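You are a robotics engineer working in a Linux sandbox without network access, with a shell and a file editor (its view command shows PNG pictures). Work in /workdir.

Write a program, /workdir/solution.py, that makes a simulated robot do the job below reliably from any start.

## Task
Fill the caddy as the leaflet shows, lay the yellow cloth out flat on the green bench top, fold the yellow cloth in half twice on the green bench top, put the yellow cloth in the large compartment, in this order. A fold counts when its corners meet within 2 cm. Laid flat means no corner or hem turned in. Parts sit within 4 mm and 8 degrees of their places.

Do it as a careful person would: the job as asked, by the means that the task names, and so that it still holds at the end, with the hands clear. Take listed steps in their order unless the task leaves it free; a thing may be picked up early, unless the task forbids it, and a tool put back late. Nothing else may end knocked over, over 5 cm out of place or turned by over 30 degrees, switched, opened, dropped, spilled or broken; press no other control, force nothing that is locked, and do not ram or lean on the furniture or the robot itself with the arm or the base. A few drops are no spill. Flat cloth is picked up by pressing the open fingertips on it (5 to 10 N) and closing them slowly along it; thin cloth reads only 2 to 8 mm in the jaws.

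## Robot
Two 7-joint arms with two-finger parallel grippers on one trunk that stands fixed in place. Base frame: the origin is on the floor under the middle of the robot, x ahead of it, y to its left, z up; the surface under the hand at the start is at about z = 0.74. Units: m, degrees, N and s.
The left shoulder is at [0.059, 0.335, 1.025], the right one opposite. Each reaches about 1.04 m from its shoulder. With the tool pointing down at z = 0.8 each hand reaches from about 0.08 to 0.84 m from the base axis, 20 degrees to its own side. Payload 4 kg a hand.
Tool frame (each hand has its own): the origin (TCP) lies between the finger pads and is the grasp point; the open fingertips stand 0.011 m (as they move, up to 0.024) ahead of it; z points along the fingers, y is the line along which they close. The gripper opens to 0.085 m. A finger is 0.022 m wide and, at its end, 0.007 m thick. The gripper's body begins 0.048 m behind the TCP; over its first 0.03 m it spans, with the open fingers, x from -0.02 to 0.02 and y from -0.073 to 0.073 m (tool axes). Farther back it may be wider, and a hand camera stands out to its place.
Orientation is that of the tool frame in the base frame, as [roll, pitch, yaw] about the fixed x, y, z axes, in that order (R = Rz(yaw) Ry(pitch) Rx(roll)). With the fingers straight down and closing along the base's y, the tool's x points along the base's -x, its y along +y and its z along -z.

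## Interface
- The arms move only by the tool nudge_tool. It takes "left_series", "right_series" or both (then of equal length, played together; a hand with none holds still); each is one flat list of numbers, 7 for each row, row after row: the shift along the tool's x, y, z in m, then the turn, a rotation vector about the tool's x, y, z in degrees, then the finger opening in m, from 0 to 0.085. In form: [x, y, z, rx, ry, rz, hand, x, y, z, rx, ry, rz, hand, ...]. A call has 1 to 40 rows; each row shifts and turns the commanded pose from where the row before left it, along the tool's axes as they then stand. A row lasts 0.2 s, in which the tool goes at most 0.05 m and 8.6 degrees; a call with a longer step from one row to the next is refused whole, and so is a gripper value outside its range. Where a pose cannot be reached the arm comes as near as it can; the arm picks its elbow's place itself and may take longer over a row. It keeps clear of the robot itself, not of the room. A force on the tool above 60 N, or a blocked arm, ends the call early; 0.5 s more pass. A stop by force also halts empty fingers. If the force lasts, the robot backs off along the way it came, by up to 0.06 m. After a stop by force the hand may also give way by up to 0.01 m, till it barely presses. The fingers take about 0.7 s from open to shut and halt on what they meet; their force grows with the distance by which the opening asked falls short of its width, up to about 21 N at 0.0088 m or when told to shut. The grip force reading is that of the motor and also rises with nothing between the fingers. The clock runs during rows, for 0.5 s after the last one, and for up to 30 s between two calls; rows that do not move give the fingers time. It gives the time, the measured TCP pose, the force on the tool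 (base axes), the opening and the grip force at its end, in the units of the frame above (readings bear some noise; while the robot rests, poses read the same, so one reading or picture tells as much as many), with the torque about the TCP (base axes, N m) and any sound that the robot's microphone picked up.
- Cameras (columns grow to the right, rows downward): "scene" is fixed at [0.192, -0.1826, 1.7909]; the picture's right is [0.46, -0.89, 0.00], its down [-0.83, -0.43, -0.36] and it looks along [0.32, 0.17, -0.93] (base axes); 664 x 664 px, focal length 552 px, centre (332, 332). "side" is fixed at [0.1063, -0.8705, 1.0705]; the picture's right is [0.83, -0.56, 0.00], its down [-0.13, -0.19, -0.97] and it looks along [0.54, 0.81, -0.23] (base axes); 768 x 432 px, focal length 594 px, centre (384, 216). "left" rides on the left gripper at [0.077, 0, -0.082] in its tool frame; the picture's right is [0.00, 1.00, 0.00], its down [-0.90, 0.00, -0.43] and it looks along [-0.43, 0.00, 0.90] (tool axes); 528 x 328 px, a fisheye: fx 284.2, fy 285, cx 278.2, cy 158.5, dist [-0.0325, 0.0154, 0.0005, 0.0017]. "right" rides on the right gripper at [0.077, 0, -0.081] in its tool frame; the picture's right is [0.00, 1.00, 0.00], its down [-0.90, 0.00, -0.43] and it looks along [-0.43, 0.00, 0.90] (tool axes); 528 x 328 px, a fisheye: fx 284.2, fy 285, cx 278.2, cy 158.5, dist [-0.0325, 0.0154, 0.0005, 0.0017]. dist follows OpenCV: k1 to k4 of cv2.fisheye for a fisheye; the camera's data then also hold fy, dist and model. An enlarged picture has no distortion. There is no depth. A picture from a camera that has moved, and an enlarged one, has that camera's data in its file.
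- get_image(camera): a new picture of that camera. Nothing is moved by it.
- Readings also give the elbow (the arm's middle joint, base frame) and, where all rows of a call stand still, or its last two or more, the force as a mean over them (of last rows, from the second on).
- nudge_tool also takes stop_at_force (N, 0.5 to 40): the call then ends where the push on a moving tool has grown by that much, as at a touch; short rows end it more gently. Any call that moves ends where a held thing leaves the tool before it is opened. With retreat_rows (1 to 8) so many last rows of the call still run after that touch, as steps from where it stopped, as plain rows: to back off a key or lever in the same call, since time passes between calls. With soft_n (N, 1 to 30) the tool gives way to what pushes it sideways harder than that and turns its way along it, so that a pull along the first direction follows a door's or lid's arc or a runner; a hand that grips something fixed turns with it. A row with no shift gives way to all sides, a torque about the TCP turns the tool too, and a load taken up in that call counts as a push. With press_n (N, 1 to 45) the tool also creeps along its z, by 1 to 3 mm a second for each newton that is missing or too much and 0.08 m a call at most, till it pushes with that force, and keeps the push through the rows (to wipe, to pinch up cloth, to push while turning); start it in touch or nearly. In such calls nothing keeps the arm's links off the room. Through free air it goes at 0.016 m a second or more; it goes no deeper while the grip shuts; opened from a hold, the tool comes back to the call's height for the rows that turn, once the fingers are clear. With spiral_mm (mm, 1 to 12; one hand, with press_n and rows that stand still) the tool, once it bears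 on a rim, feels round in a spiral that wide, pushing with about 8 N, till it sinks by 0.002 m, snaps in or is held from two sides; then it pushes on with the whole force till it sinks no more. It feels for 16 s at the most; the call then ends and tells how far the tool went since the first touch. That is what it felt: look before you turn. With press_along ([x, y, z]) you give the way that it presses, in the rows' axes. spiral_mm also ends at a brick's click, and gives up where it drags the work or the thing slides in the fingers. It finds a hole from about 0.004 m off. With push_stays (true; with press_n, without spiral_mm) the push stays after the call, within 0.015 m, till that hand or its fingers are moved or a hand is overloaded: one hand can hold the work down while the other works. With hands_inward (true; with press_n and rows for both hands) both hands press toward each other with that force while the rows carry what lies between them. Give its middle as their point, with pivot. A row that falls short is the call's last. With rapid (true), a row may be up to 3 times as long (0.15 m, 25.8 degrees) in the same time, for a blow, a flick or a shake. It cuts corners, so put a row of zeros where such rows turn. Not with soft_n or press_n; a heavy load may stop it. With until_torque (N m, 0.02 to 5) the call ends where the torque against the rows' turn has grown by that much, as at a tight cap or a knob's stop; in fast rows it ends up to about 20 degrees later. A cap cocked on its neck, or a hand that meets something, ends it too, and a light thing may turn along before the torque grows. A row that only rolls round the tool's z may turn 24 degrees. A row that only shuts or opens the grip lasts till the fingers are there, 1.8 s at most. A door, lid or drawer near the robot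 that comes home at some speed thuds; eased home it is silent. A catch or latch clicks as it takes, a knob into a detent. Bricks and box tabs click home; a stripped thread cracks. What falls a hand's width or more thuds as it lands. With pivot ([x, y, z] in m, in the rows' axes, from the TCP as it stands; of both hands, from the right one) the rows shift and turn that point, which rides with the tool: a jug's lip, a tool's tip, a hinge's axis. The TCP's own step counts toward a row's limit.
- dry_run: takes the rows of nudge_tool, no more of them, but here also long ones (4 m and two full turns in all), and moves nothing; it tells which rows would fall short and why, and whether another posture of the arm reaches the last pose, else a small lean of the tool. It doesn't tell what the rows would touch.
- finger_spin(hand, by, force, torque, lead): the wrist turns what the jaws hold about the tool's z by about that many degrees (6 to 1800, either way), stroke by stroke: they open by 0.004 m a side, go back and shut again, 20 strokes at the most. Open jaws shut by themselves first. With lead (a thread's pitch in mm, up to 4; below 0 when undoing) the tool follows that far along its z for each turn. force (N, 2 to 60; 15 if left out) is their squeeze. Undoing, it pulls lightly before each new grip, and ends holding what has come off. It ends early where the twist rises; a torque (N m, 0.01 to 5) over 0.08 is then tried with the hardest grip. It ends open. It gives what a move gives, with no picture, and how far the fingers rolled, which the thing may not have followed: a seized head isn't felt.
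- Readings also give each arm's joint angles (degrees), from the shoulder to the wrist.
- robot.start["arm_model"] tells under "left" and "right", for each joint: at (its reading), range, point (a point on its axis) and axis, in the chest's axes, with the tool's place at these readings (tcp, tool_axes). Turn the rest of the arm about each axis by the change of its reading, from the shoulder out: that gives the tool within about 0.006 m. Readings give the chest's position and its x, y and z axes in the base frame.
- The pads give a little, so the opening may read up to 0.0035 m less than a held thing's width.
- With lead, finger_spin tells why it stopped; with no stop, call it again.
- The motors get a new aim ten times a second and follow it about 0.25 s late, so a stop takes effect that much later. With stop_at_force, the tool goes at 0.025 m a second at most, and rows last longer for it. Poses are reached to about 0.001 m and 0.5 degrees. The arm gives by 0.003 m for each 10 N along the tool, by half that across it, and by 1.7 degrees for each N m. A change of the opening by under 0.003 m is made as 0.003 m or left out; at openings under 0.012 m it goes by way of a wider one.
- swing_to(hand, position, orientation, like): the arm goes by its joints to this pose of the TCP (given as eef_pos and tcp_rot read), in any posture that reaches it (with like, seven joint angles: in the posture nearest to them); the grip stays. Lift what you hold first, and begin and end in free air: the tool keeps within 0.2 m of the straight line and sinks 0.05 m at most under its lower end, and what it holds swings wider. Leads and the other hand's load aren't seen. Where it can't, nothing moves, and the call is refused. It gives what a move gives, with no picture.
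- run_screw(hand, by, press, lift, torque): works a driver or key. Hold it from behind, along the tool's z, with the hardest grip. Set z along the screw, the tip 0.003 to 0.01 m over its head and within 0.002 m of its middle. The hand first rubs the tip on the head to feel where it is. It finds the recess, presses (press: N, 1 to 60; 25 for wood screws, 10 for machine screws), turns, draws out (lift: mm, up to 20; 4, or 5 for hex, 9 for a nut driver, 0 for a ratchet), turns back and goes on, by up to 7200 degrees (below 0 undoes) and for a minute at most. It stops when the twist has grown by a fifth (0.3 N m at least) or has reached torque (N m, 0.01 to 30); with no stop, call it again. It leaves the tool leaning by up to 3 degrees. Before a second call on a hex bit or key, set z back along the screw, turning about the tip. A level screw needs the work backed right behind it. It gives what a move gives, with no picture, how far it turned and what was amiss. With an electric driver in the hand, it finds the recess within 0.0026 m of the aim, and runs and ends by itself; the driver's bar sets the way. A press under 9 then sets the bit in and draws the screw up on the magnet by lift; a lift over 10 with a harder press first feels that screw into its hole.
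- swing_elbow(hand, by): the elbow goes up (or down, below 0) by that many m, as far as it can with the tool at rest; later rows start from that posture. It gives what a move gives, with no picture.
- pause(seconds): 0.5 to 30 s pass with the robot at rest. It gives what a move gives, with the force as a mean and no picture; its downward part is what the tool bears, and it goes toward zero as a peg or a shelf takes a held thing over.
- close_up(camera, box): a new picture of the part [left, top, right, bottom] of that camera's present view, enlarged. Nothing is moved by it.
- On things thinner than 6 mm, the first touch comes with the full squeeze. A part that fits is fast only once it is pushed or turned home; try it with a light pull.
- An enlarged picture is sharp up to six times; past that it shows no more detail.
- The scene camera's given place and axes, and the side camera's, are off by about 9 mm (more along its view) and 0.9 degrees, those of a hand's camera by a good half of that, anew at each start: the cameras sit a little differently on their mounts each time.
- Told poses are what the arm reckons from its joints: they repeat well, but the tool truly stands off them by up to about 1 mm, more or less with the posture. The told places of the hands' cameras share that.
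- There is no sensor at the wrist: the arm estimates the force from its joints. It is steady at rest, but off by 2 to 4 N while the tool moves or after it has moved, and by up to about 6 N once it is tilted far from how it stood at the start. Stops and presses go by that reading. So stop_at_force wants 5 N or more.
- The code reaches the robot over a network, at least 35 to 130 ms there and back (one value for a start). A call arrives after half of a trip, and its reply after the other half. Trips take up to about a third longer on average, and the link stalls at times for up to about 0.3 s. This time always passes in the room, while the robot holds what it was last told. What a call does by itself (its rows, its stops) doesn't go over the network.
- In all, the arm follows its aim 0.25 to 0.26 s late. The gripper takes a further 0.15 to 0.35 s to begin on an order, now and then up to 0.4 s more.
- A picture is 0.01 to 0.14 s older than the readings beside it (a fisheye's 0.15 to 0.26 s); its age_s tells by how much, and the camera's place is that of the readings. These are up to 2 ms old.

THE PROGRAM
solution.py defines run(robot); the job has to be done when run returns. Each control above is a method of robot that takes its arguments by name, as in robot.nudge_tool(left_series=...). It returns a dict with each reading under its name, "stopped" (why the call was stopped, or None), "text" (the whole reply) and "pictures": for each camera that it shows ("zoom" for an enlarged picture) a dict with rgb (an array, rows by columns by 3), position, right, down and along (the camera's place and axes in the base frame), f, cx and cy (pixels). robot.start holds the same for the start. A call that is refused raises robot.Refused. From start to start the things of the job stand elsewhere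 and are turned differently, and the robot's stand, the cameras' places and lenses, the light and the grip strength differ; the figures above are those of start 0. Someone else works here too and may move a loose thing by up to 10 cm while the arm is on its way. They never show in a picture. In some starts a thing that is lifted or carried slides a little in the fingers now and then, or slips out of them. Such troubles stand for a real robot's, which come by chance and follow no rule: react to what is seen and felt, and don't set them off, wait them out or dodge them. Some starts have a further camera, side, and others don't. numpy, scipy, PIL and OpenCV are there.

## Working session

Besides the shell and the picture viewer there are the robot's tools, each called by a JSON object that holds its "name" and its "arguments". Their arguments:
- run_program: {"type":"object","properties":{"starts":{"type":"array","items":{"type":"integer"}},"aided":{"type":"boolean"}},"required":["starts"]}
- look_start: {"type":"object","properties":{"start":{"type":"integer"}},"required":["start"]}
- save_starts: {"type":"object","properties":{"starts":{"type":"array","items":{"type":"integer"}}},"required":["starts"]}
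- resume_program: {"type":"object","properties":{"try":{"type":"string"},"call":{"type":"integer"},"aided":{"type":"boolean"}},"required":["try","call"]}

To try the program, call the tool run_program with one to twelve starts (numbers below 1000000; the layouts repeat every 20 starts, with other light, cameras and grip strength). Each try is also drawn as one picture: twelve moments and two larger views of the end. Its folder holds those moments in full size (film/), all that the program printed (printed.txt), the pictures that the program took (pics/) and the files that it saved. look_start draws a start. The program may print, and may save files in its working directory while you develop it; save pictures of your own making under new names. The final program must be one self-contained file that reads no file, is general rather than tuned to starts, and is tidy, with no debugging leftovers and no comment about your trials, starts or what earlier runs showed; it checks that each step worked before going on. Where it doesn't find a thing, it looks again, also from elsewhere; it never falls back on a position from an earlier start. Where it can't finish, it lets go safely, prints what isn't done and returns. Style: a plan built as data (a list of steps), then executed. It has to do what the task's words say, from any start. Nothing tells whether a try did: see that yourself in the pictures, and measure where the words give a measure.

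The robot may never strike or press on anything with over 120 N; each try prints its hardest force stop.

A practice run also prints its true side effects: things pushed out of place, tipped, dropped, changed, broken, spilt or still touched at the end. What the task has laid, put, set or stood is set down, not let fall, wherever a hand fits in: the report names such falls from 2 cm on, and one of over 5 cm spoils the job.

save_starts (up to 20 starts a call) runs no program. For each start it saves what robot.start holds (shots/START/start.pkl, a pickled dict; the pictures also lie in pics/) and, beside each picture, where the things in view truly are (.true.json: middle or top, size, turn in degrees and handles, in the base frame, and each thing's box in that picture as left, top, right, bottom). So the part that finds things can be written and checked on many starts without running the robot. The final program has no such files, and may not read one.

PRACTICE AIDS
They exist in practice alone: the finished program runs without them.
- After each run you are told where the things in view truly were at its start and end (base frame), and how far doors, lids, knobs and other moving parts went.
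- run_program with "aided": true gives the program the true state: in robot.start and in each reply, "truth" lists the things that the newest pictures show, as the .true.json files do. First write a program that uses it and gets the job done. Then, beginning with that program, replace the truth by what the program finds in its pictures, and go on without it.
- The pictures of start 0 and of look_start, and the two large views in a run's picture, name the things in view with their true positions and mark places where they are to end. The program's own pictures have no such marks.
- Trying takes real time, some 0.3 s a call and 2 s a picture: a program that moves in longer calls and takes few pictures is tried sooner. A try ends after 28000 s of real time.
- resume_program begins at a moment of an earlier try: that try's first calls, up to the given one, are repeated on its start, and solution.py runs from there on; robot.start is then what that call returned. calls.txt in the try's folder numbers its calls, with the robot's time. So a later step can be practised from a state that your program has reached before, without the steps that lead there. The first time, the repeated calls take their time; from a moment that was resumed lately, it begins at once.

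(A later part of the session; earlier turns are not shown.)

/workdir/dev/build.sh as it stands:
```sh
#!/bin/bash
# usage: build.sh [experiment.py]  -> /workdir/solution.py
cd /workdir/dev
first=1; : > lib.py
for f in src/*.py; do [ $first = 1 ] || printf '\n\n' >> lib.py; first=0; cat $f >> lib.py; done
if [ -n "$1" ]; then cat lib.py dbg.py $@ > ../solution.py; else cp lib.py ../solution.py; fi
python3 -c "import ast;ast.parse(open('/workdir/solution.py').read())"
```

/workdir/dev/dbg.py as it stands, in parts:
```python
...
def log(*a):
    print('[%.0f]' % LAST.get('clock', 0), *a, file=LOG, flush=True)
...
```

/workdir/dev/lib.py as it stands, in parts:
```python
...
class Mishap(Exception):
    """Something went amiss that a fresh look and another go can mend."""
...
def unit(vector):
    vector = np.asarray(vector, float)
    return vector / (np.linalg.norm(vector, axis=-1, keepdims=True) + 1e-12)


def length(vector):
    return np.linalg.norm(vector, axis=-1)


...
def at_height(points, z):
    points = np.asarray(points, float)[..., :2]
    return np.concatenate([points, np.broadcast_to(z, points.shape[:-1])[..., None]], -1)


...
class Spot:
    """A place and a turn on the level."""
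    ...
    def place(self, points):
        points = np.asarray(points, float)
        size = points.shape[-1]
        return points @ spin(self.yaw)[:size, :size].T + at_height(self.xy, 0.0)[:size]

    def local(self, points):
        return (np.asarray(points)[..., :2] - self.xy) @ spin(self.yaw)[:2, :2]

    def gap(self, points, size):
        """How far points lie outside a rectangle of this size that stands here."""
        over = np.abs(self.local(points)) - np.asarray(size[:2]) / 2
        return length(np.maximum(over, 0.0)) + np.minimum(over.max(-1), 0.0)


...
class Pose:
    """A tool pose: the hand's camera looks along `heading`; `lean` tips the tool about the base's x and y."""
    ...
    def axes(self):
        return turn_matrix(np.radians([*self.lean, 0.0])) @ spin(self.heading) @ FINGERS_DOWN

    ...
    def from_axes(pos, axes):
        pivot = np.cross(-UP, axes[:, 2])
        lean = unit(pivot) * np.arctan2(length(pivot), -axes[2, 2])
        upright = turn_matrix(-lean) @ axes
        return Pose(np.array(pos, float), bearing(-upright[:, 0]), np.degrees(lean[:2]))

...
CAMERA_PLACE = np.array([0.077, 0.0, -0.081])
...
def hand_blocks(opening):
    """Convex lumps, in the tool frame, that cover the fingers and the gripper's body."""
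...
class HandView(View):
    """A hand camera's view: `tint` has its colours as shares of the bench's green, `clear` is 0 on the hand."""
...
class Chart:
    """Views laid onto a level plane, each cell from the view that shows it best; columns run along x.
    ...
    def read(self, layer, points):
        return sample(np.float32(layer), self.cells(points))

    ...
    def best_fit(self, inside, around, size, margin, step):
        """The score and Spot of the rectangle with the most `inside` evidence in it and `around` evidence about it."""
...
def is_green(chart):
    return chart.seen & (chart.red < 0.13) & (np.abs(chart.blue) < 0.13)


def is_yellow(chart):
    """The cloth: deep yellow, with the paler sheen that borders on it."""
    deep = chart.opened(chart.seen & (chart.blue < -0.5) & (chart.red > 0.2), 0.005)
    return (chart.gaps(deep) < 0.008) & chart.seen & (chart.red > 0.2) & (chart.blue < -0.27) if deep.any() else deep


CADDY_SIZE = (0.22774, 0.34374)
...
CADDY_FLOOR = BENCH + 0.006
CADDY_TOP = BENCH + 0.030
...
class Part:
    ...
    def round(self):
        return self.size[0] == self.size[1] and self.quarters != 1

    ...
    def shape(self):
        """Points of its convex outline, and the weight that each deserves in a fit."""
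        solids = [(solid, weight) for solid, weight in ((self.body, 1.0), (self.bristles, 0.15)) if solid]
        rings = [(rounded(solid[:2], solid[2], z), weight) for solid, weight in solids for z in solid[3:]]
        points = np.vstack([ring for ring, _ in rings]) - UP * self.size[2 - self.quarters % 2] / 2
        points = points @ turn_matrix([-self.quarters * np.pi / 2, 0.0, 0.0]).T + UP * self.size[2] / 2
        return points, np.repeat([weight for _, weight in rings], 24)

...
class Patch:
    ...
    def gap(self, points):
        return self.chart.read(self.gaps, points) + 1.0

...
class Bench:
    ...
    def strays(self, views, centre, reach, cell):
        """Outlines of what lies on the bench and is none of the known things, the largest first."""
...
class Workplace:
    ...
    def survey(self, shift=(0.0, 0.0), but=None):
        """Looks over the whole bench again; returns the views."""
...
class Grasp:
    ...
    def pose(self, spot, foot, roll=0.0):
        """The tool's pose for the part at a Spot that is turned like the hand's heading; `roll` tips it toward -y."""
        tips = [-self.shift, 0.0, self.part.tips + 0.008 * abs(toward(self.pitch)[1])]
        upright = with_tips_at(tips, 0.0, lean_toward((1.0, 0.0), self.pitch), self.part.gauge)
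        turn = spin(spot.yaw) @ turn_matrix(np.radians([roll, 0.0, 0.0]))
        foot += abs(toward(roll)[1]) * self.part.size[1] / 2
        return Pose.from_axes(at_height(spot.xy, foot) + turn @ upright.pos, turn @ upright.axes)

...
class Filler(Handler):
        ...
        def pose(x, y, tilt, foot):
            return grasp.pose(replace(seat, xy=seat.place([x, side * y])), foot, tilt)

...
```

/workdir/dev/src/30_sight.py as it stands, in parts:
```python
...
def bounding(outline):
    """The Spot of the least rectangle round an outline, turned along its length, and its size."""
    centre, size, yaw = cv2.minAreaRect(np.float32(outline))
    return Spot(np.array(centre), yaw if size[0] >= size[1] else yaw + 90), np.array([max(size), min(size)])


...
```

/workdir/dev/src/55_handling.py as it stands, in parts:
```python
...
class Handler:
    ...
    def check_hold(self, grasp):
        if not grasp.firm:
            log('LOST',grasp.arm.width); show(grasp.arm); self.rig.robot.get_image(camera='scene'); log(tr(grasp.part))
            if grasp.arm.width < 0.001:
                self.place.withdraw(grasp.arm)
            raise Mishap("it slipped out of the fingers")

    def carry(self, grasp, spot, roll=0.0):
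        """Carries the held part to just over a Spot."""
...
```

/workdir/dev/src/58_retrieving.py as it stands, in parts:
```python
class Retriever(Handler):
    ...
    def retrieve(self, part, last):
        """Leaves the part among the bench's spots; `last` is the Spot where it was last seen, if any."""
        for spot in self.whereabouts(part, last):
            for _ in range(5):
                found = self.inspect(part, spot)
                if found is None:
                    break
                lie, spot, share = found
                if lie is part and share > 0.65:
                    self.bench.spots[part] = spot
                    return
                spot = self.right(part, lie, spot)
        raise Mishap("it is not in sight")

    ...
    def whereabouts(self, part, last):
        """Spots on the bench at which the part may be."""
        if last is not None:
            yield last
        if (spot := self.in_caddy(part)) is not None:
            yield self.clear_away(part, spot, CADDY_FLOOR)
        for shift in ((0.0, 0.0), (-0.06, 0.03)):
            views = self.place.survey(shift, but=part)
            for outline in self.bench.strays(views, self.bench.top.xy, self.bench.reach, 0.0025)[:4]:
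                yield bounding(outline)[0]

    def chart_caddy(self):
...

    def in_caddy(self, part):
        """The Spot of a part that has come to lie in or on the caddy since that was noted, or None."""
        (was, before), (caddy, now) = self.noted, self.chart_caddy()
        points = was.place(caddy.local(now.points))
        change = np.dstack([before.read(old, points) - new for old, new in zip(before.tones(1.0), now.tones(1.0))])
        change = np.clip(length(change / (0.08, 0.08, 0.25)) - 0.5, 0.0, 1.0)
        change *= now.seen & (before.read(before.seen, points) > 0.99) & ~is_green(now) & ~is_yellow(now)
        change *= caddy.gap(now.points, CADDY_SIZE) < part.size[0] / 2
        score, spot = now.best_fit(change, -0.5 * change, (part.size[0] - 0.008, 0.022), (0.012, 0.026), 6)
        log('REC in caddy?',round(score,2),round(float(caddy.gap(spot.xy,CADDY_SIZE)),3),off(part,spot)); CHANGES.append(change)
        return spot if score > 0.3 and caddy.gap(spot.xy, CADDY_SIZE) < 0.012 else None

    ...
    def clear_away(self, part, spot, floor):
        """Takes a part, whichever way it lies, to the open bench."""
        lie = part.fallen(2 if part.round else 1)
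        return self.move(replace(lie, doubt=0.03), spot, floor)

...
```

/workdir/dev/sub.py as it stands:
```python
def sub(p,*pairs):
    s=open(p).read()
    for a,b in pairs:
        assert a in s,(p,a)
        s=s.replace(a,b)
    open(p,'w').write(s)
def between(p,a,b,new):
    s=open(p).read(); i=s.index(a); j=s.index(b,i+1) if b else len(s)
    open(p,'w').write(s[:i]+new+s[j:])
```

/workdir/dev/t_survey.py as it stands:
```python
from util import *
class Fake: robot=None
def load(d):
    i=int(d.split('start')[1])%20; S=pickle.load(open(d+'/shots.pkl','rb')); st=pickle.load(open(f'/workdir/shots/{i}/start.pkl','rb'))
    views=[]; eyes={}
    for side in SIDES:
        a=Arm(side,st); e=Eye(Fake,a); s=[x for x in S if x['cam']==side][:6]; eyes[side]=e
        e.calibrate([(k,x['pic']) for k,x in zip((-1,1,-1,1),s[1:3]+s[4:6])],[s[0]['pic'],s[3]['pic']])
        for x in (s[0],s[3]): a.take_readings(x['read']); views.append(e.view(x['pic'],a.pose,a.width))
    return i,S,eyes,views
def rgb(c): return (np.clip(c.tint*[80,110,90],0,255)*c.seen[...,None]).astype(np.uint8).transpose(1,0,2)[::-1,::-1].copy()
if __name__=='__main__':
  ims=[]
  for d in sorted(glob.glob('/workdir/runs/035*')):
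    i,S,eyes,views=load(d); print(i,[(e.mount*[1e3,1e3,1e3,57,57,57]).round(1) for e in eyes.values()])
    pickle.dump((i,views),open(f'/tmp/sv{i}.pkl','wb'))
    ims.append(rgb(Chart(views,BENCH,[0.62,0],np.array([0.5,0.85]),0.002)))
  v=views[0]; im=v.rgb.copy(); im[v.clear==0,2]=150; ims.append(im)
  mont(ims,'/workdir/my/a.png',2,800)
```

View /workdir/my/a.png

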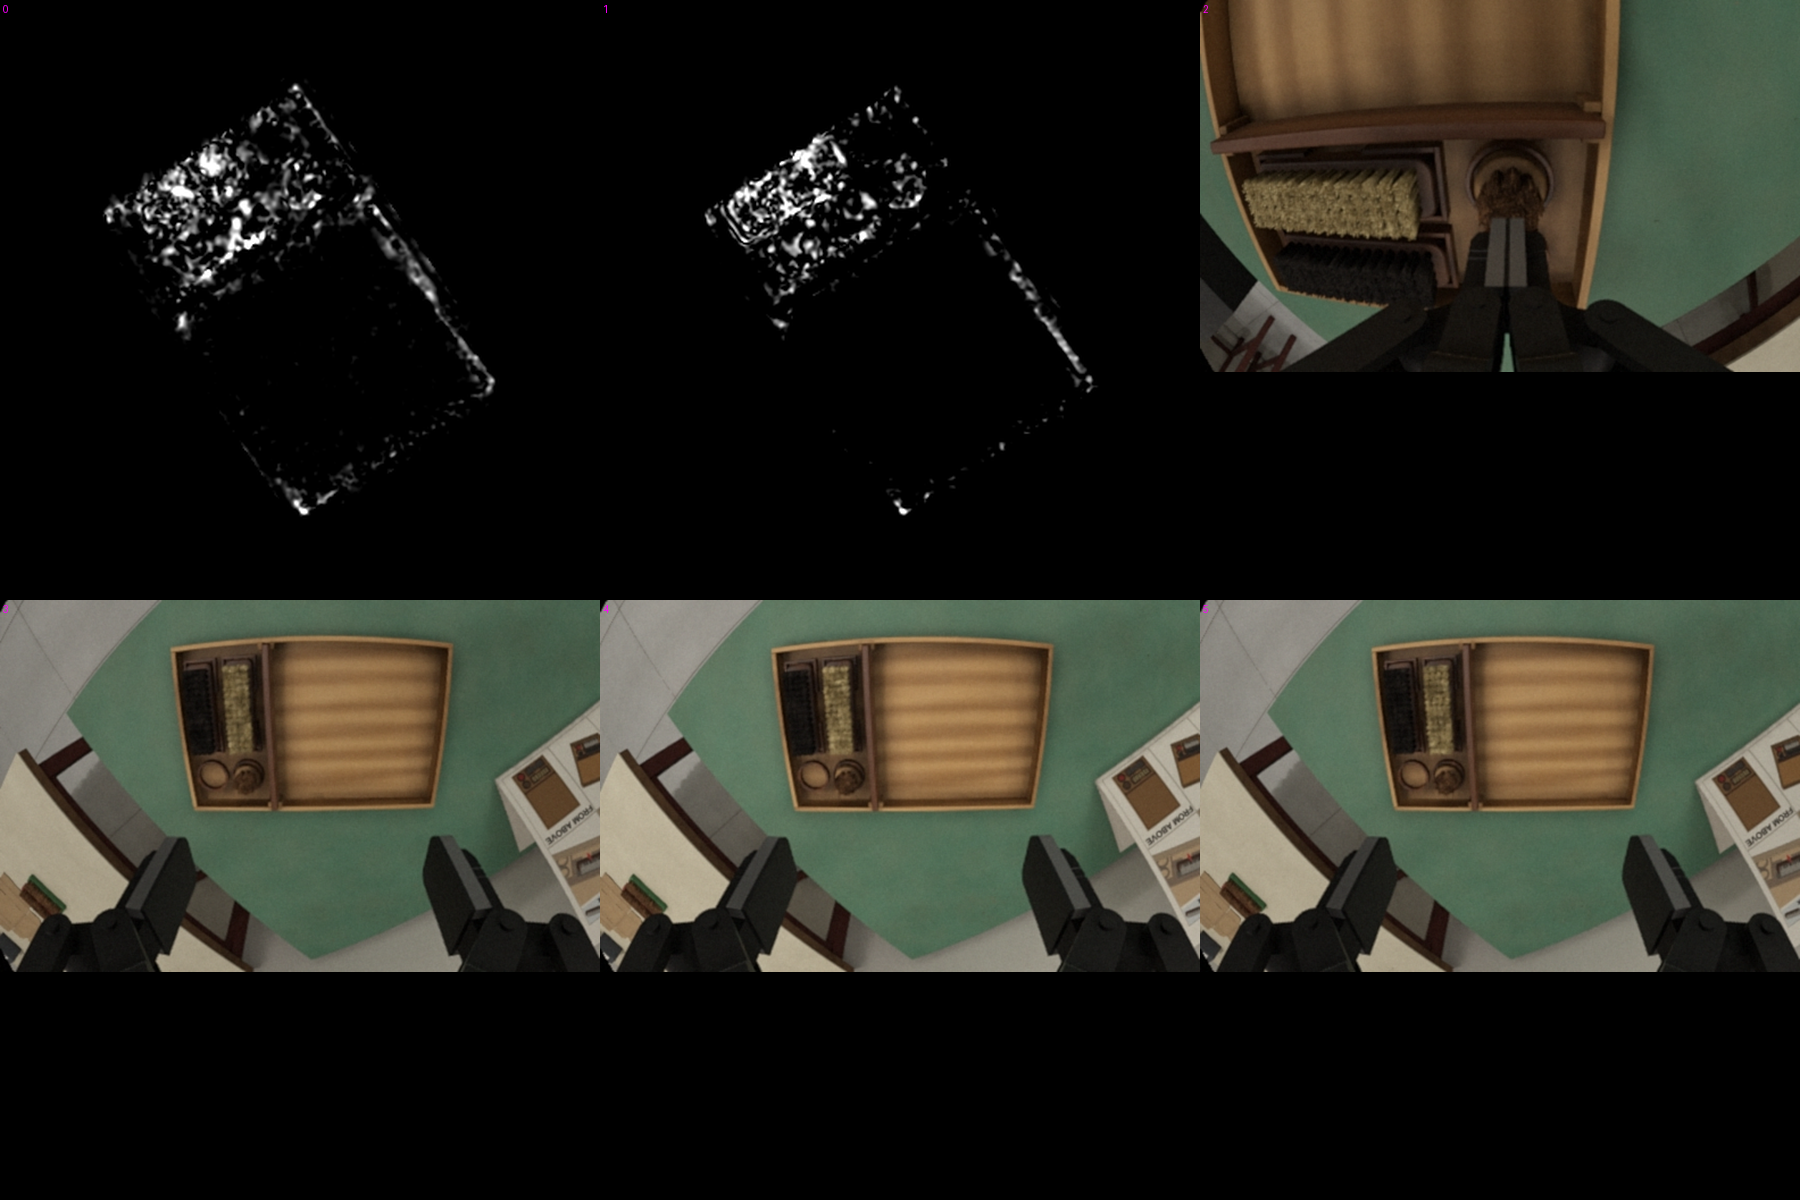

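```bash
cd /workdir; cat dev/src/30_sight.py; sed -n 150,305p dev/src/40_things.py
```

```text
def align(pairings, guess, moved, reach, stiffness=0.0):
    """Refines parameters so that model edges fall on the edges found.

    `pairings` holds (view, model points, pixels, normals, weights); `moved(x, view, points)` projects the model.
    Returns the parameters and how far each edge point is still off.
    """
    def misses(x):
        return np.concatenate([np.sum((moved(x, view, points) - pixels) * normals, -1) * weights
                               for view, points, pixels, normals, weights in pairings])

    result = least_squares(lambda x: np.concatenate([misses(x), (x - guess) * np.maximum(stiffness, 1e-3)]), guess,
                           loss="cauchy", f_scale=max(0.4, reach / 6), x_scale=0.01, max_nfev=15)
    return result.x, np.abs(misses(result.x))


CAMERA_PLACE = np.array([0.077, 0.0, -0.081])
CAMERA_AXES = {"right": [0.0, 1.0, 0.0], "down": [-0.9028, 0.0, -0.4301], "along": [-0.4301, 0.0, 0.9028]}
MIDDLE_BOX = (130, 0, 426, 296)
FINGER_BOXES = {-1: (70, 180, 218, 328), 1: (338, 180, 486, 328)}
# Edges of the wide open finger pad on the tool's +y side: two ends in mm, the brighter side, samples.
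PAD_EDGES = (
    ((10.89, 44.40, -24.32), (11.07, 44.31, 5.68), (0, 1, 0), 16),
    ((10.89, 49.54, -24.32), (11.01, 49.44, -4.32), (0, -1, 0), 10),
    ((10.88, 45.20, -25.88), (10.88, 48.20, -25.88), (0, 0, 1), 6),
    ((-11.11, 42.80, -24.18), (-10.94, 42.79, 4.82), (0, -1, 0), 16),
    ((-5.90, 42.50, 10.79), (6.10, 42.49, 10.71), (0, -1, 0), 8),
)


def edge_model(edges):
    """Points, tangents and brighter sides along straight edges that are given in mm."""
    rows = [(point / 1000, unit(np.subtract(end, start)), bright)
            for start, end, bright, count in edges for point in np.linspace(start, end, count)]
    return np.array(rows).transpose(1, 0, 2)


def find_mount(pictures):
    """How a hand camera sits on its mount, from pictures [(side of the finger, picture)] of its own pads."""
    shots = []
    for side, picture in pictures:
        view = View({**picture, **CAMERA_AXES, "position": CAMERA_PLACE})
        shots.append((view, 16 * np.sqrt(view.rgb.astype(np.float32).mean(-1)), edge_model(PAD_EDGES) * [1, side, 1]))
    shifts = block(*(np.arange(-span, span, step) for span, step in ((0.012, 8e-4), (0.012, 8e-4), (0.022, 0.002))))
    scores = 0.0
    for view, image, (points, tangents, bright) in shots:
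        soft, pixels = cv2.GaussianBlur(image, (0, 0), 2.5), view.project(points)
        normals = across(unit(view.project(points + 1e-3 * tangents) - pixels))
        normals *= 4 * np.sign(np.sum(normals * (view.project(points + 1e-3 * bright) - pixels), -1))[:, None]
        moved = view.project(points - (shifts @ view.axes.T)[:, None])
        scores = scores + np.clip(sample(soft, moved + normals) - sample(soft, moved - normals), -25, 25).sum(1)
    mount = np.concatenate([shifts[np.argmax(scores)], np.zeros(3)])
    for reach in (10, 6, 3, 2):
        pairings = []
        for view, image, model in shots:
            pixels, normals, steps = snap_to_edges(view.remount(mount), image, *model, reach)
            pairings.append((view, model[0], pixels, normals, steps > 2))
        mount, _ = align(pairings, mount, lambda x, view, points: view.remount(x).project(points), reach, 20.0)
    return mount


def hand_blocks(opening):
    """Convex lumps, in the tool frame, that cover the fingers and the gripper's body."""
    half, tip = opening / 2, fingertip(opening)
    yield block((-0.032, 0.032), (-0.04, 0.04), (-0.075, -0.067))
    for mirror in ([1, 1, 1], [1, -1, 1]):
        pad = block((-0.012, 0.012), (half - 0.001, half + 0.008), (tip - 0.04, tip + 0.001))
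        back = block((-0.012, 0.012), (half, half + 0.016), (tip - 0.045, tip - 0.009))
        knuckle = block((-0.015, 0.015), (half - 0.002, half + 0.034), (tip - 0.06, tip - 0.038))
        root = block((-0.02, 0.02), (0.002, 0.05), (-0.07,))
        yield from (np.vstack([pad, back]) * mirror, np.vstack([knuckle, root]) * mirror)


class HandView(View):
    """A hand camera's view: `tint` has its colours as shares of the bench's green, `clear` is 0 on the hand."""

    def __init__(self, picture, mount, green, pose, lumps):
        super().__init__({**picture, "position": pose.pos + pose.axes @ CAMERA_PLACE}, mount)
        self.tint = (self.rgb + np.float32(4)) / green
        self.clear = np.ones(self.rgb.shape[:2], np.float32)
        self.hide(pose.pos + lump @ pose.axes.T for lump in lumps)

    def hide(self, lumps):
        """Blanks out convex lumps, each given by points on it."""
        for lump in lumps:
            cv2.fillConvexPoly(self.clear, cv2.convexHull(np.int32(np.round(self.project(lump)))), 0.0)

    def sees(self, points):
        pixels, ahead = self.project(points), unit(points - self.origin) @ self.axes[:, 2]
        return self.contains(pixels) & (sample(self.clear, pixels) > 0.99) & (ahead > 0.3)

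    def redness(self, green_weight):
        return self.tint[..., 0] - green_weight * self.tint[..., 1]

    def green_at(self, points):
        tint = sample(self.tint, self.project(points))
        return tint[..., 0] < 1.16 * tint[..., 1]


class Eye:
    """A hand's camera."""

    def __init__(self, rig, arm):
        self.robot, self.arm = rig.robot, arm
        self.mount, self.green = np.zeros(6), None

    def picture(self, box=None):
        if box is None:
            return self.robot.get_image(camera=self.arm.side)["pictures"][self.arm.side]
        return self.robot.close_up(camera=self.arm.side, box=[float(v) for v in box])["pictures"]["zoom"]

    def finger_pictures(self):
        return [(side, self.picture(box)) for side, box in FINGER_BOXES.items()]

    def calibrate(self, finger_pictures, bench_pictures):
        self.mount = find_mount(finger_pictures)
        colours = np.concatenate([cv2.blur(picture["rgb"], (3, 3)).reshape(-1, 3) for picture in bench_pictures])
        green = (colours[:, 1] > 1.1 * colours[:, 0]) & (colours[:, 1] > 1.05 * colours[:, 2]) & (colours[:, 1] > 40)
        if green.mean() < 0.03:
            raise Trouble("the green bench top is not in sight")
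        self.green = np.median(colours[green], axis=0).astype(np.float32) + 4

    def view(self, picture, pose, opening, held=()):
        return HandView(picture, self.mount, self.green, pose, [*hand_blocks(opening), *held])

    def look(self, box=MIDDLE_BOX, held=()):
        return self.view(self.picture(box), self.arm.pose, self.arm.width, held)


def viewing_pose(target, distance, heading, pitch=0.0):
    """The pose in which the hand's camera has the target in the middle of the free part of its picture."""
    pose = Pose(np.zeros(3), heading, lean_toward(toward(heading), pitch))
    return pose.shifted(target - pose.axes @ (distance * unit([-0.3, 0.0, 0.95]) + CAMERA_PLACE))


class Chart:
    """Views laid onto a level plane, each cell from the view that shows it best; columns run along x.

    `red` and `blue` are log ratios to green and `light` is the log brightness; all are zero on the bare bench.
    """

    def __init__(self, views, z, centre, reach, cell):
        self.cell, self.corner = cell, np.asarray(centre)[:2] - reach
        columns, rows = np.int32(np.broadcast_to(reach, 2) * 2 / cell) + 1
        self.points = self.corner + cell * np.dstack(np.meshgrid(np.arange(columns), np.arange(rows)))
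        self.tint = np.ones((rows, columns, 3), np.float32)
        best, points = np.zeros((rows, columns)), at_height(self.points, z)
        for view in views:
            merit = unit(view.origin - points)[..., 2] * view.sees(points) * view.focal[0] ** 0.1
            soft = cv2.GaussianBlur(view.tint, (0, 0), max(0.5, 0.4 * cell * view.focal[0] / (view.origin[2] - z)))
            self.tint[merit > best] = sample(soft, view.project(points))[merit > best]
            best = np.maximum(best, merit)
        self.seen = best > 0
        self.red, self.blue, self.light = self.tones(0.7)

    def tones(self, blur):
        red, green, blue = np.log(cv2.GaussianBlur(self.tint, (0, 0), blur) + 1e-3).transpose(2, 0, 1)
        return red - green, blue - green, green

    def cells(self, points):
        return (np.asarray(points)[..., :2] - self.corner) / self.cell

    def read(self, layer, points):
        return sample(np.float32(layer), self.cells(points))

    def outlines(self, mask):
        """The outlines of a mask's patches in base coordinates, the largest first."""
        found, _ = cv2.findContours(np.uint8(mask), cv2.RETR_EXTERNAL, cv2.CHAIN_APPROX_NONE)
        return [self.corner + self.cell * line[:, 0] for line in sorted(found, key=cv2.contourArea, reverse=True)]

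    def filled(self, outline):
        return cv2.fillPoly(np.zeros(self.seen.shape, np.uint8), [np.int32(np.round(self.cells(outline)))], 1) > 0

    def gaps(self, mask):
        """The distance from each cell to the mask, below zero inside it."""
        outside, inside = (cv2.distanceTransform(np.uint8(part), cv2.DIST_L2, 5) for part in (~mask, mask))
        return np.clip(outside - inside, -2000, 2000) * self.cell

    def opened(self, mask, width):
        size = int(width / self.cell) | 1
        disc = cv2.getStructuringElement(cv2.MORPH_ELLIPSE, (size, size))
        return cv2.morphologyEx(np.uint8(mask), cv2.MORPH_OPEN, disc) > 0

    def best_fit(self, inside, around, size, margin, step):
        """The score and Spot of the rectangle with the most `inside` evidence in it and `around` evidence about it."""
        half = int((np.hypot(*size[:2]) / 2 + margin[1]) / self.cell) + 1
        offsets = self.cell * np.dstack(np.meshgrid(*[np.arange(-half, half + 1)] * 2))
        best = (-np.inf, None)
        for yaw in np.arange(0, 180, step):
            gap = Spot(np.zeros(2), yaw).gap(offsets, size)
            zones = ((inside, gap < 0), (around, (gap > margin[0]) & (gap < margin[1])))
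            score = sum(cv2.filter2D(np.float32(evidence), -1, np.float32(zone / zone.sum()),
                                     borderType=cv2.BORDER_CONSTANT) for evidence, zone in zones)
            peak = np.unravel_index(np.argmax(score), score.shape)
            if score[peak] > best[0]:
                best = (float(score[peak]), Spot(self.points[peak], float(yaw)))
        return best


def bounding(outline):
    """The Spot of the least rectangle round an outline, turned along its length, and its size."""
    centre, size, yaw = cv2.minAreaRect(np.float32(outline))
    return Spot(np.array(centre), yaw if size[0] >= size[1] else yaw + 90), np.array([max(size), min(size)])


def hull(points):
    return cv2.convexHull(np.float32(points))[:, 0].astype(float)


def area(outline):
    return cv2.contourArea(np.float32(outline))
    rows = np.array(rows)
    return rows[:, :3], rows[:, 3:6], rows[:, 6]


def fit_outline(view, part, guess, place, reaches, stiffness=0.0):
    """Fits `place(x, points)` of a part to its outline against the green bench; returns x and the share that fits."""
    image, x = 0.7 * view.redness(1.4), np.array(guess, float)
    shape, trust = part.shape
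    for reach in reaches:
        points, tangents, weights = silhouette(view, shape, trust, place(x, shape))
        placed = place(x, points)
        inward = np.cross(tangents, placed - view.origin)
        inward = unit(inward * np.sum(inward * (place(x, shape).mean(0) - placed), -1)[:, None])
        pixels, normals, steps = snap_to_edges(view, image, placed, tangents, inward, reach)
        seen = view.sees(placed)
        good = seen & (steps > 0.012)
        if good.sum() < 6:
            return x, 0.0
        pairing = (view, points[good], pixels[good], normals[good], weights[good] if reach < 8 else 1.0)
        x, misses = align([pairing], x, lambda x, view, points: view.project(place(x, points)), reach, stiffness)
    return x, np.sum(misses < 1.5) / seen.sum()


def fit_part(view, part, spot, reaches=(14, 8, 4, 3)):
    """The Spot of a part that stands on the bench near a guess, and the share of its outline that fits."""
    x, share = fit_outline(view, part, [*spot.xy, np.radians(spot.yaw)],
                           lambda x, points: spot_of(x).place(points) + BENCH * UP, reaches, (0, 0, 1.0))
    return spot_of(x), share


def make_out(view, part, guess):
    """How a part lies near a guess: (the part as it lies, its Spot, how well its outline and its colours fit)."""
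    options = []
    for lie in (part, part.fallen(1)) + (() if part is DIVIDER else (part.fallen(2),)):
        chart = Chart([view], BENCH + lie.size[2] - 0.003, guess.xy, lie.size[0] / 2 + 0.03, 0.001)
        faces = [(likeness(chart, colour, 0.0015), block(np.linspace(-0.2, 0.2, 7) * lie.size[0], [y * lie.size[1]], [0.0]))
                 for colour, y in zip((part.colour, part.colour, part.underside, part.underside)[lie.quarters:], (0.22, -0.33))]
        for turn in range(0, 360, 360 if lie.quarters != 1 else 30 if part.round else 180):
            spot, share = fit_part(view, lie, replace(guess, yaw=guess.yaw + turn), (24, 14, 8, 4, 3))
            spot = spot if share > 0.3 else replace(guess, yaw=guess.yaw + turn)
            options.append((lie, spot, share, np.mean([chart.read(like, spot.place(line)) for like, line in faces])))
    log('  make_out',[(o[0].quarters,round(o[1].yaw),round(o[2],2),round(float(o[3]),2)) for o in sorted(options,key=lambda o:-o[2]-2*o[3])[:4]])
    return max(options, key=lambda option: option[2] + 2 * option[3])


LEAFLET_TOP = BENCH + 0.27


class Patch:
    """A flat outline on the bench, which may be empty."""

    def __init__(self, chart, mask):
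        self.chart, self.gaps = chart, chart.gaps(mask) - 1.0

    def gap(self, points):
        return self.chart.read(self.gaps, points) + 1.0

    def middle(self, otherwise):
        """The point that lies deepest in it."""
        deepest = np.unravel_index(np.argmin(self.gaps), self.gaps.shape)
        return self.chart.points[deepest] if self.gaps[deepest] < -1.0 else otherwise


class Bench:
    """What is known of the bench top and of the things on it."""

    def __init__(self, views):
        chart = Chart(views, BENCH, (0.62, 0.0), np.array([0.55, 0.9]), 0.003)
        greens = chart.outlines(chart.opened(is_green(chart), 0.012))
        if not greens or area(greens[0]) < 0.2:
            raise Trouble("the green bench top is not in sight")
        self.top, self.size = bounding(np.vstack([line for line in greens if area(line) > 0.02]))
        self.reach = np.abs(spin(self.top.yaw)[:2, :2]) @ self.size / 2 + 0.02
        white = (chart.red > 0.15) & (chart.red < 0.45) & (chart.blue > 0.0) & (chart.light > -0.35)
        sheets = [line for line in chart.outlines(chart.opened(white & (self.inset(chart.points) > 0.015), 0.007))
                  if area(line) > 0.002]
        self.leaflet = Patch(chart, chart.filled(hull(np.vstack(sheets))) if sheets else np.zeros_like(white))
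        self.caddy, self.cloth = None, None
        self.spots, self.seated = {}, []        # the parts that stand on the bench, and those that are in their places
        self.update(views)

    def update(self, views, but=None):
        """Finds the caddy, the cloth and the loose parts, leaving out one, anew in views of the whole bench."""
        self.caddy = find_caddy(views, self.top.xy, self.reach, self.leaflet) if self.caddy is None else (
            fit_caddy(views, self.caddy) or find_caddy(views, self.top.xy, self.reach, self.leaflet))
        if self.caddy is None:
            raise Trouble("the caddy is not in sight")
        chart = Chart(views, BENCH + 0.01, self.top.xy, self.reach, 0.0025)
        self.cloth = Patch(chart, is_yellow(chart) & (self.inset(chart.points) > 0) & (self.leaflet.gap(chart.points) > 0.004))
        self.spots = {}
        for part in PARTS:
            if part is not but and part not in self.seated:
                if (spot := self.search(views, part, self.top.xy, self.reach, 0.0025)) is not None:
                    self.spots[part] = spot

    def inset(self, points):
        """How far points lie within the bench's edges."""
        return -self.top.gap(points, self.size)

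    def left_end(self):
        """The middle of the bench's left end, as a Spot that points out."""
        turn = max((0, 90, 180, 270), key=lambda turn: toward(self.top.yaw + turn)[1])
        return Spot(self.top.place(toward(turn) * self.size / 2), self.top.yaw + turn)

    def room(self, points, but=None):
        """The distance from points to the nearest thing, leaving out one part or the cloth."""
        gaps = [self.leaflet.gap(points), self.caddy.gap(points, CADDY_SIZE)]
        gaps += [spot.gap(points, part.size) for part, spot in self.spots.items() if part is not but]
        return np.min(gaps + ([] if but is self.cloth else [self.cloth.gap(points)]), axis=0)

    def height(self, points):
        """How high above the bench the known things stand at these points."""
        gap = self.caddy.gap(points, CADDY_SIZE)
        within = np.where(self.compartment_room(points) > 0, CADDY_FLOOR, CADDY_FLOOR + TIN.rim)
        heights = [np.where(gap < -CADDY_WALL - 0.002, within - BENCH, (gap < 0.002) * (CADDY_TOP - BENCH)),
                   0.012 * (self.cloth.gap(points) < 0)]
        heights += [(spot.gap(points, part.size) < 0.002) * part.size[2] for part, spot in self.spots.items()]
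        heights += [(part.seat_in(self.caddy).gap(points, part.size) < 0.001) * (part.size[2] + CADDY_FLOOR - BENCH)
                    for part in self.seated]
        return np.max(heights, axis=0)

    def compartment_room(self, points):
        """How far points lie within the large compartment."""
        return -replace(self.caddy, xy=self.caddy.place(COMPARTMENT[0])).gap(points, COMPARTMENT[1])

    def hand_room(self, pose):
        """How far a hand in this pose keeps from the leaflet, which leans back."""
        centres, radii = pose.pos + HAND_BALLS[:, :3] @ pose.axes.T, HAND_BALLS[:, 3]
        gaps = self.leaflet.gap(centres - np.outer(centres[:, 2] - BENCH, [0.35, 0.0, 0.0]))
        return float(np.min(np.maximum(gaps, centres[:, 2] - LEAFLET_TOP) - radii))

    def search(self, views, part, centre, reach, cell):
        """The Spot on the open bench top that looks most like a part, or None."""
        chart = Chart(views, BENCH + part.size[2] - 0.004, centre, reach, cell)
        like = likeness(chart, part.colour, 0.0025 if part.bristles else 0.001)
        like *= (self.inset(chart.points) > -0.02) & (self.leaflet.gap(chart.points) > 0) & ~is_yellow(chart)
        like *= self.caddy.gap(chart.points, CADDY_SIZE) > 0.002
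        foreign = np.float32(~is_green(chart) & ~is_yellow(chart) & (self.inset(chart.points) > 0))
        core = np.maximum(np.subtract(part.size[:2], 0.01), 0.006)
        step = 180 if part.round else 3 if part is DIVIDER else 10
        score, spot = chart.best_fit(like, -0.6 * np.maximum(like, 0.7 * foreign), core, (0.014, 0.026), step)
        return spot if score > 0.3 else None

    def strays(self, views, centre, reach, cell):
        """Outlines of what lies on the bench and is none of the known things, the largest first."""
        caddy = block(*(np.linspace(-0.5, 0.5, 5) * (side + 0.006) for side in CADDY_SIZE), (BENCH, CADDY_TOP + 0.002))
        lumps = [self.caddy.place(caddy)]
        lumps += [part.seat_in(self.caddy).place(1.1 * part.shape[0]) + CADDY_FLOOR * UP for part in self.seated]
        lumps += [spot.place(1.1 * part.shape[0]) + BENCH * UP for part, spot in self.spots.items()]
        for view in views:
            view.hide(lumps)
            pixels = np.dstack(np.meshgrid(*map(np.arange, view.clear.shape[::-1])))
            view.clear *= self.inset(view.on_level(pixels, BENCH)) > 0.012
        chart = Chart(views, BENCH + 0.02, centre, reach, cell)
        foreign = chart.seen & ~is_green(chart) & ~is_yellow(chart) & (self.leaflet.gap(chart.points) > 0.005)
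        return [line for line in chart.outlines(chart.opened(foreign, 0.006)) if area(line) > 0.0002]
```

```bash
cd /workdir; grep -H "REC in caddy" runs/119_*/log.txt | cut -c1-150; cat dev/fake.py | head -60
```

```text
runs/119_start100/log.txt:[76] REC in caddy? 0.22 -0.016 ([15.7, 417.8], 7.0)
runs/119_start101/log.txt:[123] REC in caddy? 0.07 -0.018 ([280.7, -327.7], -64.0)
runs/119_start102/log.txt:[83] REC in caddy? 0.27 -0.013 ([142.2, 345.8], 0)
runs/119_start103/log.txt:[107] REC in caddy? 0.2 -0.026 ([175.5, 350.0], 0)
runs/119_start104/log.txt:[83] REC in caddy? 0.26 -0.01 ([-31.8, 458.7], 0)
runs/119_start105/log.txt:[156] REC in caddy? 0.18 -0.013 ([442.2, -381.0], 0)
runs/119_start106/log.txt:[87] REC in caddy? 0.05 -0.012 ([431.4, 120.5], -8.0)
runs/119_start107/log.txt:[82] REC in caddy? 0.74 -0.055 ([-7.6, 15.3], 14.0)
runs/119_start108/log.txt:[87] REC in caddy? 0.83 -0.043 ([-0.9, 9.8], 0)
runs/119_start108/log.txt:[445] REC in caddy? 0.85 -0.059 ([-3.9, -2.0], 0)
runs/119_start109/log.txt:[80] REC in caddy? 0.82 -0.049 ([2.9, -11.0], 0.0)
runs/119_start110/log.txt:[78] REC in caddy? 0.02 -0.006 ([576.5, 622.5], 39.0)
runs/119_start111/log.txt:[74] REC in caddy? 0.99 -0.034 ([-1.6, 3.7], 0)
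runs/119_start111/log.txt:[139] REC in caddy? 0.23 -0.015 ([196.4, -644.4], 0)
"""Offline: a Workplace with a kinematic fake robot, for the planner."""
from t_survey import *
import time,lib
def bench_of(i):
    f=f'/workdir/dev/cache/b{i}.pkl'
    if not os.path.exists(f):
        d=sorted(glob.glob(f'/workdir/runs/03[5678]_start{i}'))[-1]; _,S,eyes,views=load(d); b=Bench(views); b.spots={}
        os.makedirs('/workdir/dev/cache',exist_ok=True); pickle.dump(b,open(f,'wb'))
    return pickle.load(open(f,'rb'))
class R:
    def __init__(s,i): s.start=pickle.load(open(f'/workdir/shots/{i}/start.pkl','rb'))
def place_of(i):
    p=Workplace(R(i)); p.bench=bench_of(i); p.bench.seated=[]
    for a in p.arms: a.room=p.bench.hand_room
    return p
```

```bash
cd /workdir/dev; cat > t_change.py <<'E'
import pickle,numpy as np,lib,re
from lib import *
lib.log=lambda *a:None
def views(d):
    sh=pickle.load(open(f'../runs/{d}/shots.pkl','rb')); out=[]
    cols=np.concatenate([cv2.blur(s['pic']['rgb'],(3,3)).reshape(-1,3) for s in sh[:12] if s['cam']=='right' and s['pic']['rgb'].shape[0]==328])
    g=(cols[:,1]>1.1*cols[:,0])&(cols[:,1]>1.05*cols[:,2])&(cols[:,1]>40); green=np.median(cols[g],0).astype(np.float32)+4
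    for s in sh:
        if s['cam']=='right' and s['pic']['rgb'].shape[0]==328 and s['truth']:
            r=s['read']; pose=Pose.from_axes(r['right_eef_pos'],Rotation.from_euler('xyz',r['right_tcp_rot'],degrees=True).as_matrix())
            c=[t for t in s['truth'] if 'wooden' in t['name']]
            if not c: continue
            sp=Spot(np.array(c[0]['centre'][:2]),c[0]['yaw'])
            aim=pose.pos+pose.axes@(0.4*unit([-0.3,0,0.95])+CAMERA_PLACE)
            if length(aim-at_height(sp.xy,CADDY_TOP))<0.02: out.append((r['clock'],sp,HandView(s['pic'],np.zeros(6),green,pose,list(hand_blocks(0.085)))))
    return out
def score(a,b,size,floor,blur,sc):
    ch=[Chart([v],CADDY_TOP,sp.xy,0.27,0.0015) for _,sp,v in (a,b)]; before,now=ch; was,caddy=a[1],b[1]
    def tones(c):
        r,g,bl=np.log(cv2.GaussianBlur(c.tint,(0,0),blur)+floor).transpose(2,0,1); return r-g,bl-g,g
    points=was.place(caddy.local(now.points))
    change=np.dstack([before.read(o,points)-n for o,n in zip(tones(before),tones(now))])
    change=np.clip(length(change/sc)-0.5,0,1)
    change*=now.seen&(before.read(before.seen,points)>0.99)&~is_green(now)&~is_yellow(now)
    change*=caddy.gap(now.points,CADDY_SIZE)<size/2
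    return round(now.best_fit(change,-0.5*change,(size-0.008,0.022),(0.012,0.026),12)[0],2)
for d,t,size in [('120_start119',262,.036),('120_start119',302,.036),('119_start102',83,.036),('119_start104',83,.036),('119_start100',76,.12),('119_start107',82,.12),('119_start108',87,.036),('119_start108',445,.036),('119_start109',80,.12),('119_start111',74,.036)]:
    V=views(d); k=int(np.argmin([abs(v[0]-t) for v in V])); j=k-1 if t!=302 else k-3
    print(d,[round(v[0]) for v in V[j:k+1]],[score(V[j],V[k],size,*p) for p in ((1e-3,1.0,(0.08,0.08,0.25)),(0.3,2.0,(0.06,0.06,0.18)),(0.5,2.0,(0.05,0.05,0.13)))])
E
./build.sh empty.py; python3 t_change.py
```

```text
120_start119 [236, 262] [0.56, 0.34, 0.45]
120_start119 [236, 262, 281, 302] [0.54, 0.13, 0.12]
119_start102 [37, 83] [0.26, 0.04, 0.08]
119_start104 [43, 83] [0.24, 0.16, 0.26]
119_start100 [36, 76] [0.2, 0.12, 0.21]
119_start107 [44, 82] [0.75, 0.74, 0.73]
119_start108 [39, 87] [0.83, 0.84, 0.81]
119_start108 [87, 445] [0.84, 0.87, 0.88]
119_start109 [38, 80] [0.82, 0.83, 0.81]
119_start111 [37, 74] [0.99, 0.99, 0.99]
```

```bash
cd /workdir; grep -n "" runs/120_start121/log.txt | awk -F'[][]' '$2>290' | cut -c1-200 | tail -90
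```

```text
97:[720] SEE 10 cover 0.99 size [298. 296.] lacks [18, 7, 6, 3]  | open 0.98 top 0.772 d 288 291 269 275 405 387
98:[720] pair 0.15 
99:[720] move [('left', -1, 0, [0.383, 0.413]), ('right', -1, 0, [0.336, 0.177])] 0.241 [0.62 0.17] 168 face -1
100:[741]   lifted [0.0016, 0.002] [0.0016, 0.002] [0.0016, 0.002]
101:[746]   taut False 0.241 0.246
102:[755]   laid [0.0016, 0.002] [0. 2. 1.] [-0. -1.  2.]
103:[777] SEE 11 cover 0.98 size [299. 295.] lacks [26, 18, 11, 5]  | open 0.97 top 0.752 d 268 270 253 255 401 336
104:[777] wipe [('left', 0, [0.428, 0.289]), ('right', 0, [0.558, 0.064])]
105:[800]   ! 327 nudge_tool stopped in row 4 (left hand): the held thing left the tool; the commanded pose is now the measured one {}
106:[815]   relax left [-37.  14.  13.  96.  -4.  71. 121.]
107:[823] SEE 12 cover 0.59 size [266. 255.] lacks [129, 104, 72, 59]  | open 0.59 top 0.784 d 175 173 229 235 299 265
108:[823] pair 0.16 
109:[823] move [('right', 1, 0, [0.514, 0.157]), ('left', 1, -20, [0.571, 0.279])] 0.135 [0.34 0.23] 0 face -1
110:[842]   lifted [0.0023, 0.0] [0.0023, 0.0] [0.0023, 0.0]
111:[846] MISHAP the fingers did not get hold of it
112:[862] SEE 13 cover 0.60 size [271. 259.] lacks [120, 102, 63, 59]  | open 0.6 top 0.785 d 174 171 233 236 303 261
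113:[862] toss 93 0.83
114:[862] move [('left', 1, 0, [0.372, 0.146])] 0.0 [0.5  0.44] -92 face -1
115:[879]   lifted [0.0016] [0.0016] [0.0016]
116:[893]   laid [0.0016] [0. 0. 1.]
117:[902] SEE 14 cover 0.42 size [349. 169.] lacks [188, 149, 101, 100]  | open 0.43 top 0.775 d 272 46 126 257 305 133
118:[902]   no move for 0.06 -1
119:[902] pair 0.03 hem
120:[902] move [('right', 1, 10, [0.517, 0.213]), ('left', -1, 0, [0.493, 0.428])] 0.216 [0.62 0.17] 168 face 1
121:[922]   lifted [0.0036, 0.0016] [0.0036, 0.0016] [0.0036, 0.0016]
122:[936]   laid [0.0036, 0.0016] [-1. -2. -0.] [-0.  1.  2.]
123:[950] SEE 15 cover 0.41 size [342. 164.] lacks [184, 165, 140, 101]  | open 0.41 top 0.781 d 253 77 121 235 298 139
124:[950] toss 91 0.7
125:[950] move [('left', -1, 0, [0.634, 0.267])] 0.0 [0.46 0.11] 72 face -1
126:[966]   lifted [0.0085] [0.0079] [0.0079]
127:[971]   ! 384 nudge_tool stopped in row 22 (left hand): the held thing left the tool; the commanded pose is now the measured one {}
128:[982] MISHAP it slipped out of the fingers
129:[990] SEE 16 cover 0.20 size [163. 157.] lacks [271, 205, 203, 171]  | open 0.15 top 0.826 d 93 69 119 135 44 135
130:[990] toss 85 0.7
131:[990] move [('left', -1, 0, [0.628, 0.611])] 0.0 [0.46 0.11] 77 face -1
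132:[1006]   lifted [0.0] [0.0] [0.0]
133:[1010] MISHAP the fingers did not get hold of it
134:[1017] SEE 17 cover 0.17 size [160. 140.] lacks [276, 217, 207, 171]  | open 0.15 top 0.826 d 93 69 119 135 44 135
135:[1017] toss 90 0.93
136:[1017] move [('left', -1, 0, [0.646, 0.566])] 0.0 [0.46 0.11] 78 face -1
137:[1032]   lifted [0.0] [0.0] [0.0]
138:[1036] MISHAP the fingers did not get hold of it
139:[1043] SEE 18 cover 0.14 size [155. 108.] lacks [283, 228, 214, 202]  | open 0.16 top 0.827 d 92 71 122 134 25 143
140:[1043] toss 88 0.59
141:[1043] move [('left', -1, 0, [0.535, 0.564])] 0.0 [0.54 0.11] 108 face -1
142:[1063]   lifted [0.002] [0.002] [0.002]
143:[1076]   laid [0.002] [ 2.  0. -1.]
144:[1085] SEE 19 cover 0.40 size [281. 181.] lacks [166, 163, 118, 77]  | open 0.4 top 0.788 d 157 122 216 170 266 109
145:[1085]   no move for 0.56 -1
146:[1085]   no move for 0.4 1
147:[1085] pair 0.37 
148:[1085] move [('left', -1, -10, [0.572, 0.223]), ('right', -1, 10, [0.395, 0.206])] 0.178 [0.62 0.2 ] 180 face -1
149:[1105]   lifted [0.0023, 0.002] [0.0023, 0.002] [0.0023, 0.002]
150:[1115]   taut False 0.178 0.248
151:[1124]   laid [0.0023, 0.002] [0. 1. 4.] [-1. -1.  6.]
152:[1134]   relax right [  1.  22.  67.  97. 159. -75. -40.]
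153:[1162] SEE 20 cover 0.51 size [281. 227.] lacks [160, 103, 83, 68]  | open 0.51 top 0.775 d 210 196 99 207 274 217
154:[1162] pair 0.04 
155:[1162] move [('left', 1, 0, [0.479, 0.231]), ('right', 1, -10, [0.578, 0.076])] 0.183 [0.62 0.2 ] 180 face -1
156:[1182]   lifted [0.0023, 0.002] [0.0023, 0.002] [0.0023, 0.002]
157:[1190]   taut True 0.183 0.226
158:[1198]   laid [0.0023, 0.002] [ 0. -0. -0.] [-0.  2.  8.]
159:[1215] SEE 21 cover 0.88 size [295. 288.] lacks [38, 33, 26, 12]  | open 0.88 top 0.769 d 268 237 261 252 383 335
160:[1215] wipe [('right', 0, [0.417, 0.119]), ('left', -10, [0.617, 0.124])]
161:[1237]   ! 467 nudge_tool stopped in row 2 (right hand): the held thing left the tool; the commanded pose is now the measured one {}
162:[1246] SEE 22 cover 0.96 size [296. 296.] lacks [21, 15, 15, 10]  | open 0.94 top 0.769 d 273 274 262 259 395 357
163:[1246] wipe [('left', 0, [0.563, 0.262]), ('right', 0, [0.388, 0.068])]
164:[1266]   ! 477 nudge_tool stopped in row 2 (left hand): the held thing left the tool; the commanded pose is now the measured one {}
165:[1275] SEE 23 cover 0.94 size [304. 292.] lacks [16, 13, 11, 10]  | open 0.92 top 0.767 d 277 279 274 269 382 394
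166:[1275] pair 0.07 
167:[1275] move [('right', 1, 0, [0.612, 0.082]), ('left', -1, 0, [0.608, 0.317])] 0.235 [0.36 0.29] -12 face -1
168:[1294]   lifted [0.0016, 0.0023] [0.0016, 0.0023] [0.0016, 0.0023]
169:[1301]   taut False 0.235 0.247
170:[1309]   laid [0.0016, 0.0023] [ 0. -2.  0.] [ 0. -0. -0.]
171:[1320]   relax right [ -9.  18.  52.  96. -15.  73. 134.]
172:[1332] SEE 24 cover 0.98 size [298. 295.] lacks [19, 18, 8, 6]  | open 0.96 top 0.753 d 274 269 267 270 403 360
173:[1332] wipe [('left', 0, [0.377, 0.365]), ('right', 0, [0.551, 0.162])]
174:[1363] SEE 25 cover 0.99 size [299. 295.] lacks [16, 10, 6, 5]  | open 0.98 top 0.757 d 279 282 273 271 404 376
175:[1363] wipe [('right', 0, [0.545, 0.159]), ('left', 0, [0.397, 0.386])]
176:[1389] SEE 26 cover 0.99 size [297. 296.] lacks [15, 8, 6, 5]  | open 0.98 top 0.757 d 284 284 271 272 405 379
177:[1389] wipe [('right', 0, [0.544, 0.161])]
178:[1416] SEE 27 cover 0.98 size [297. 296.] lacks [17, 8, 5, 4]  | open 0.97 top 0.757 d 284 284 269 269 405 376
179:[1416] pair 0.28 
180:[1416] move [('left', -1, 0, [0.383, 0.421]), ('right', -1, 0, [0.333, 0.182])] 0.243 [0.6  0.17] 180 face -1
181:[1438]   lifted [0.0016, 0.0016] [0.0016, 0.0016] [0.0016, 0.0016]
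182:[1446]   ! 538 nudge_tool stopped in row 8 (right hand): the held thing left the tool; the commanded pose is now the measured one {}
183:[1454] MISHAP it slipped out of the fingers
184:[1478]   relax left [-29.  14.  23.  96.  -6.  71. 123.]
185:[1501] Traceback (most recent call last):
187:    carry_out(job, PLAN[index])
```

```bash
cd /workdir/dev; python3 - <<'E'
from sub import *
sub('src/30_sight.py',
("""    def tones(self, blur):
        red, green, blue = np.log(cv2.GaussianBlur(self.tint, (0, 0), blur) + 1e-3).transpose(2, 0, 1)""",
"""    def tones(self, blur, haze=1e-3):
        \"\"\"Red, blue and light; a `haze` over the picture drowns the grain of its dark parts.\"\"\"
        red, green, blue = np.log(cv2.GaussianBlur(self.tint, (0, 0), blur) + haze).transpose(2, 0, 1)"""))
sub('src/58_retrieving.py',
("zip(before.tones(1.0), now.tones(1.0))])","zip(before.tones(2, 0.3), now.tones(2, 0.3))])"),
("(0.08, 0.08, 0.25)","(0.06, 0.06, 0.18)"),
("""        if last is not None:
            yield last
        if (spot := self.in_caddy(part)) is not None:
            yield self.clear_away(part, spot, CADDY_FLOOR)
        for shift in ((0.0, 0.0), (-0.06, 0.03)):
            views = self.place.survey(shift, but=part)
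            for outline in self.bench.strays(views, self.bench.top.xy, self.bench.reach, 0.0025)[:4]:
                yield bounding(outline)[0]
""","""        if last is not None and self.bench.caddy.gap(last.xy, CADDY_SIZE) > 0.03:
            yield last
        for shift, least in (((0.0, 0.0), 0.5), ((-0.06, 0.03), 0.25)):
            if (spot := self.in_caddy(part, least)) is not None:
                yield self.clear_away(part, spot, CADDY_FLOOR)
            views = self.place.survey(shift, but=part)
            for outline in self.bench.strays(views, self.bench.top.xy, self.bench.reach, 0.0025)[:4]:
                yield bounding(outline)[0]
"""),
("def in_caddy(self, part):","def in_caddy(self, part, least):"),
('''since that was noted, or None."""''','''since that was noted, if it scores `least`, or None."""'''),
("score > 0.3 and","score > least and"),
("`last` is the Spot where it was last seen, if any.","`last` is the Spot where it was last seen or felt, if any."))
sub('src/55_handling.py',
("""            raise Mishap("it slipped out of the fingers")

    def carry""","""            self.bench.spots[grasp.part] = Spot(grasp.arm.pose.pos[:2], grasp.arm.pose.heading)
            raise Mishap("it slipped out of the fingers")

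    def carry"""))
E
python3 gal2.py 5 120_start121:9,10,11,12,21,22,23,24,26,27
```

```text
(no output)
```

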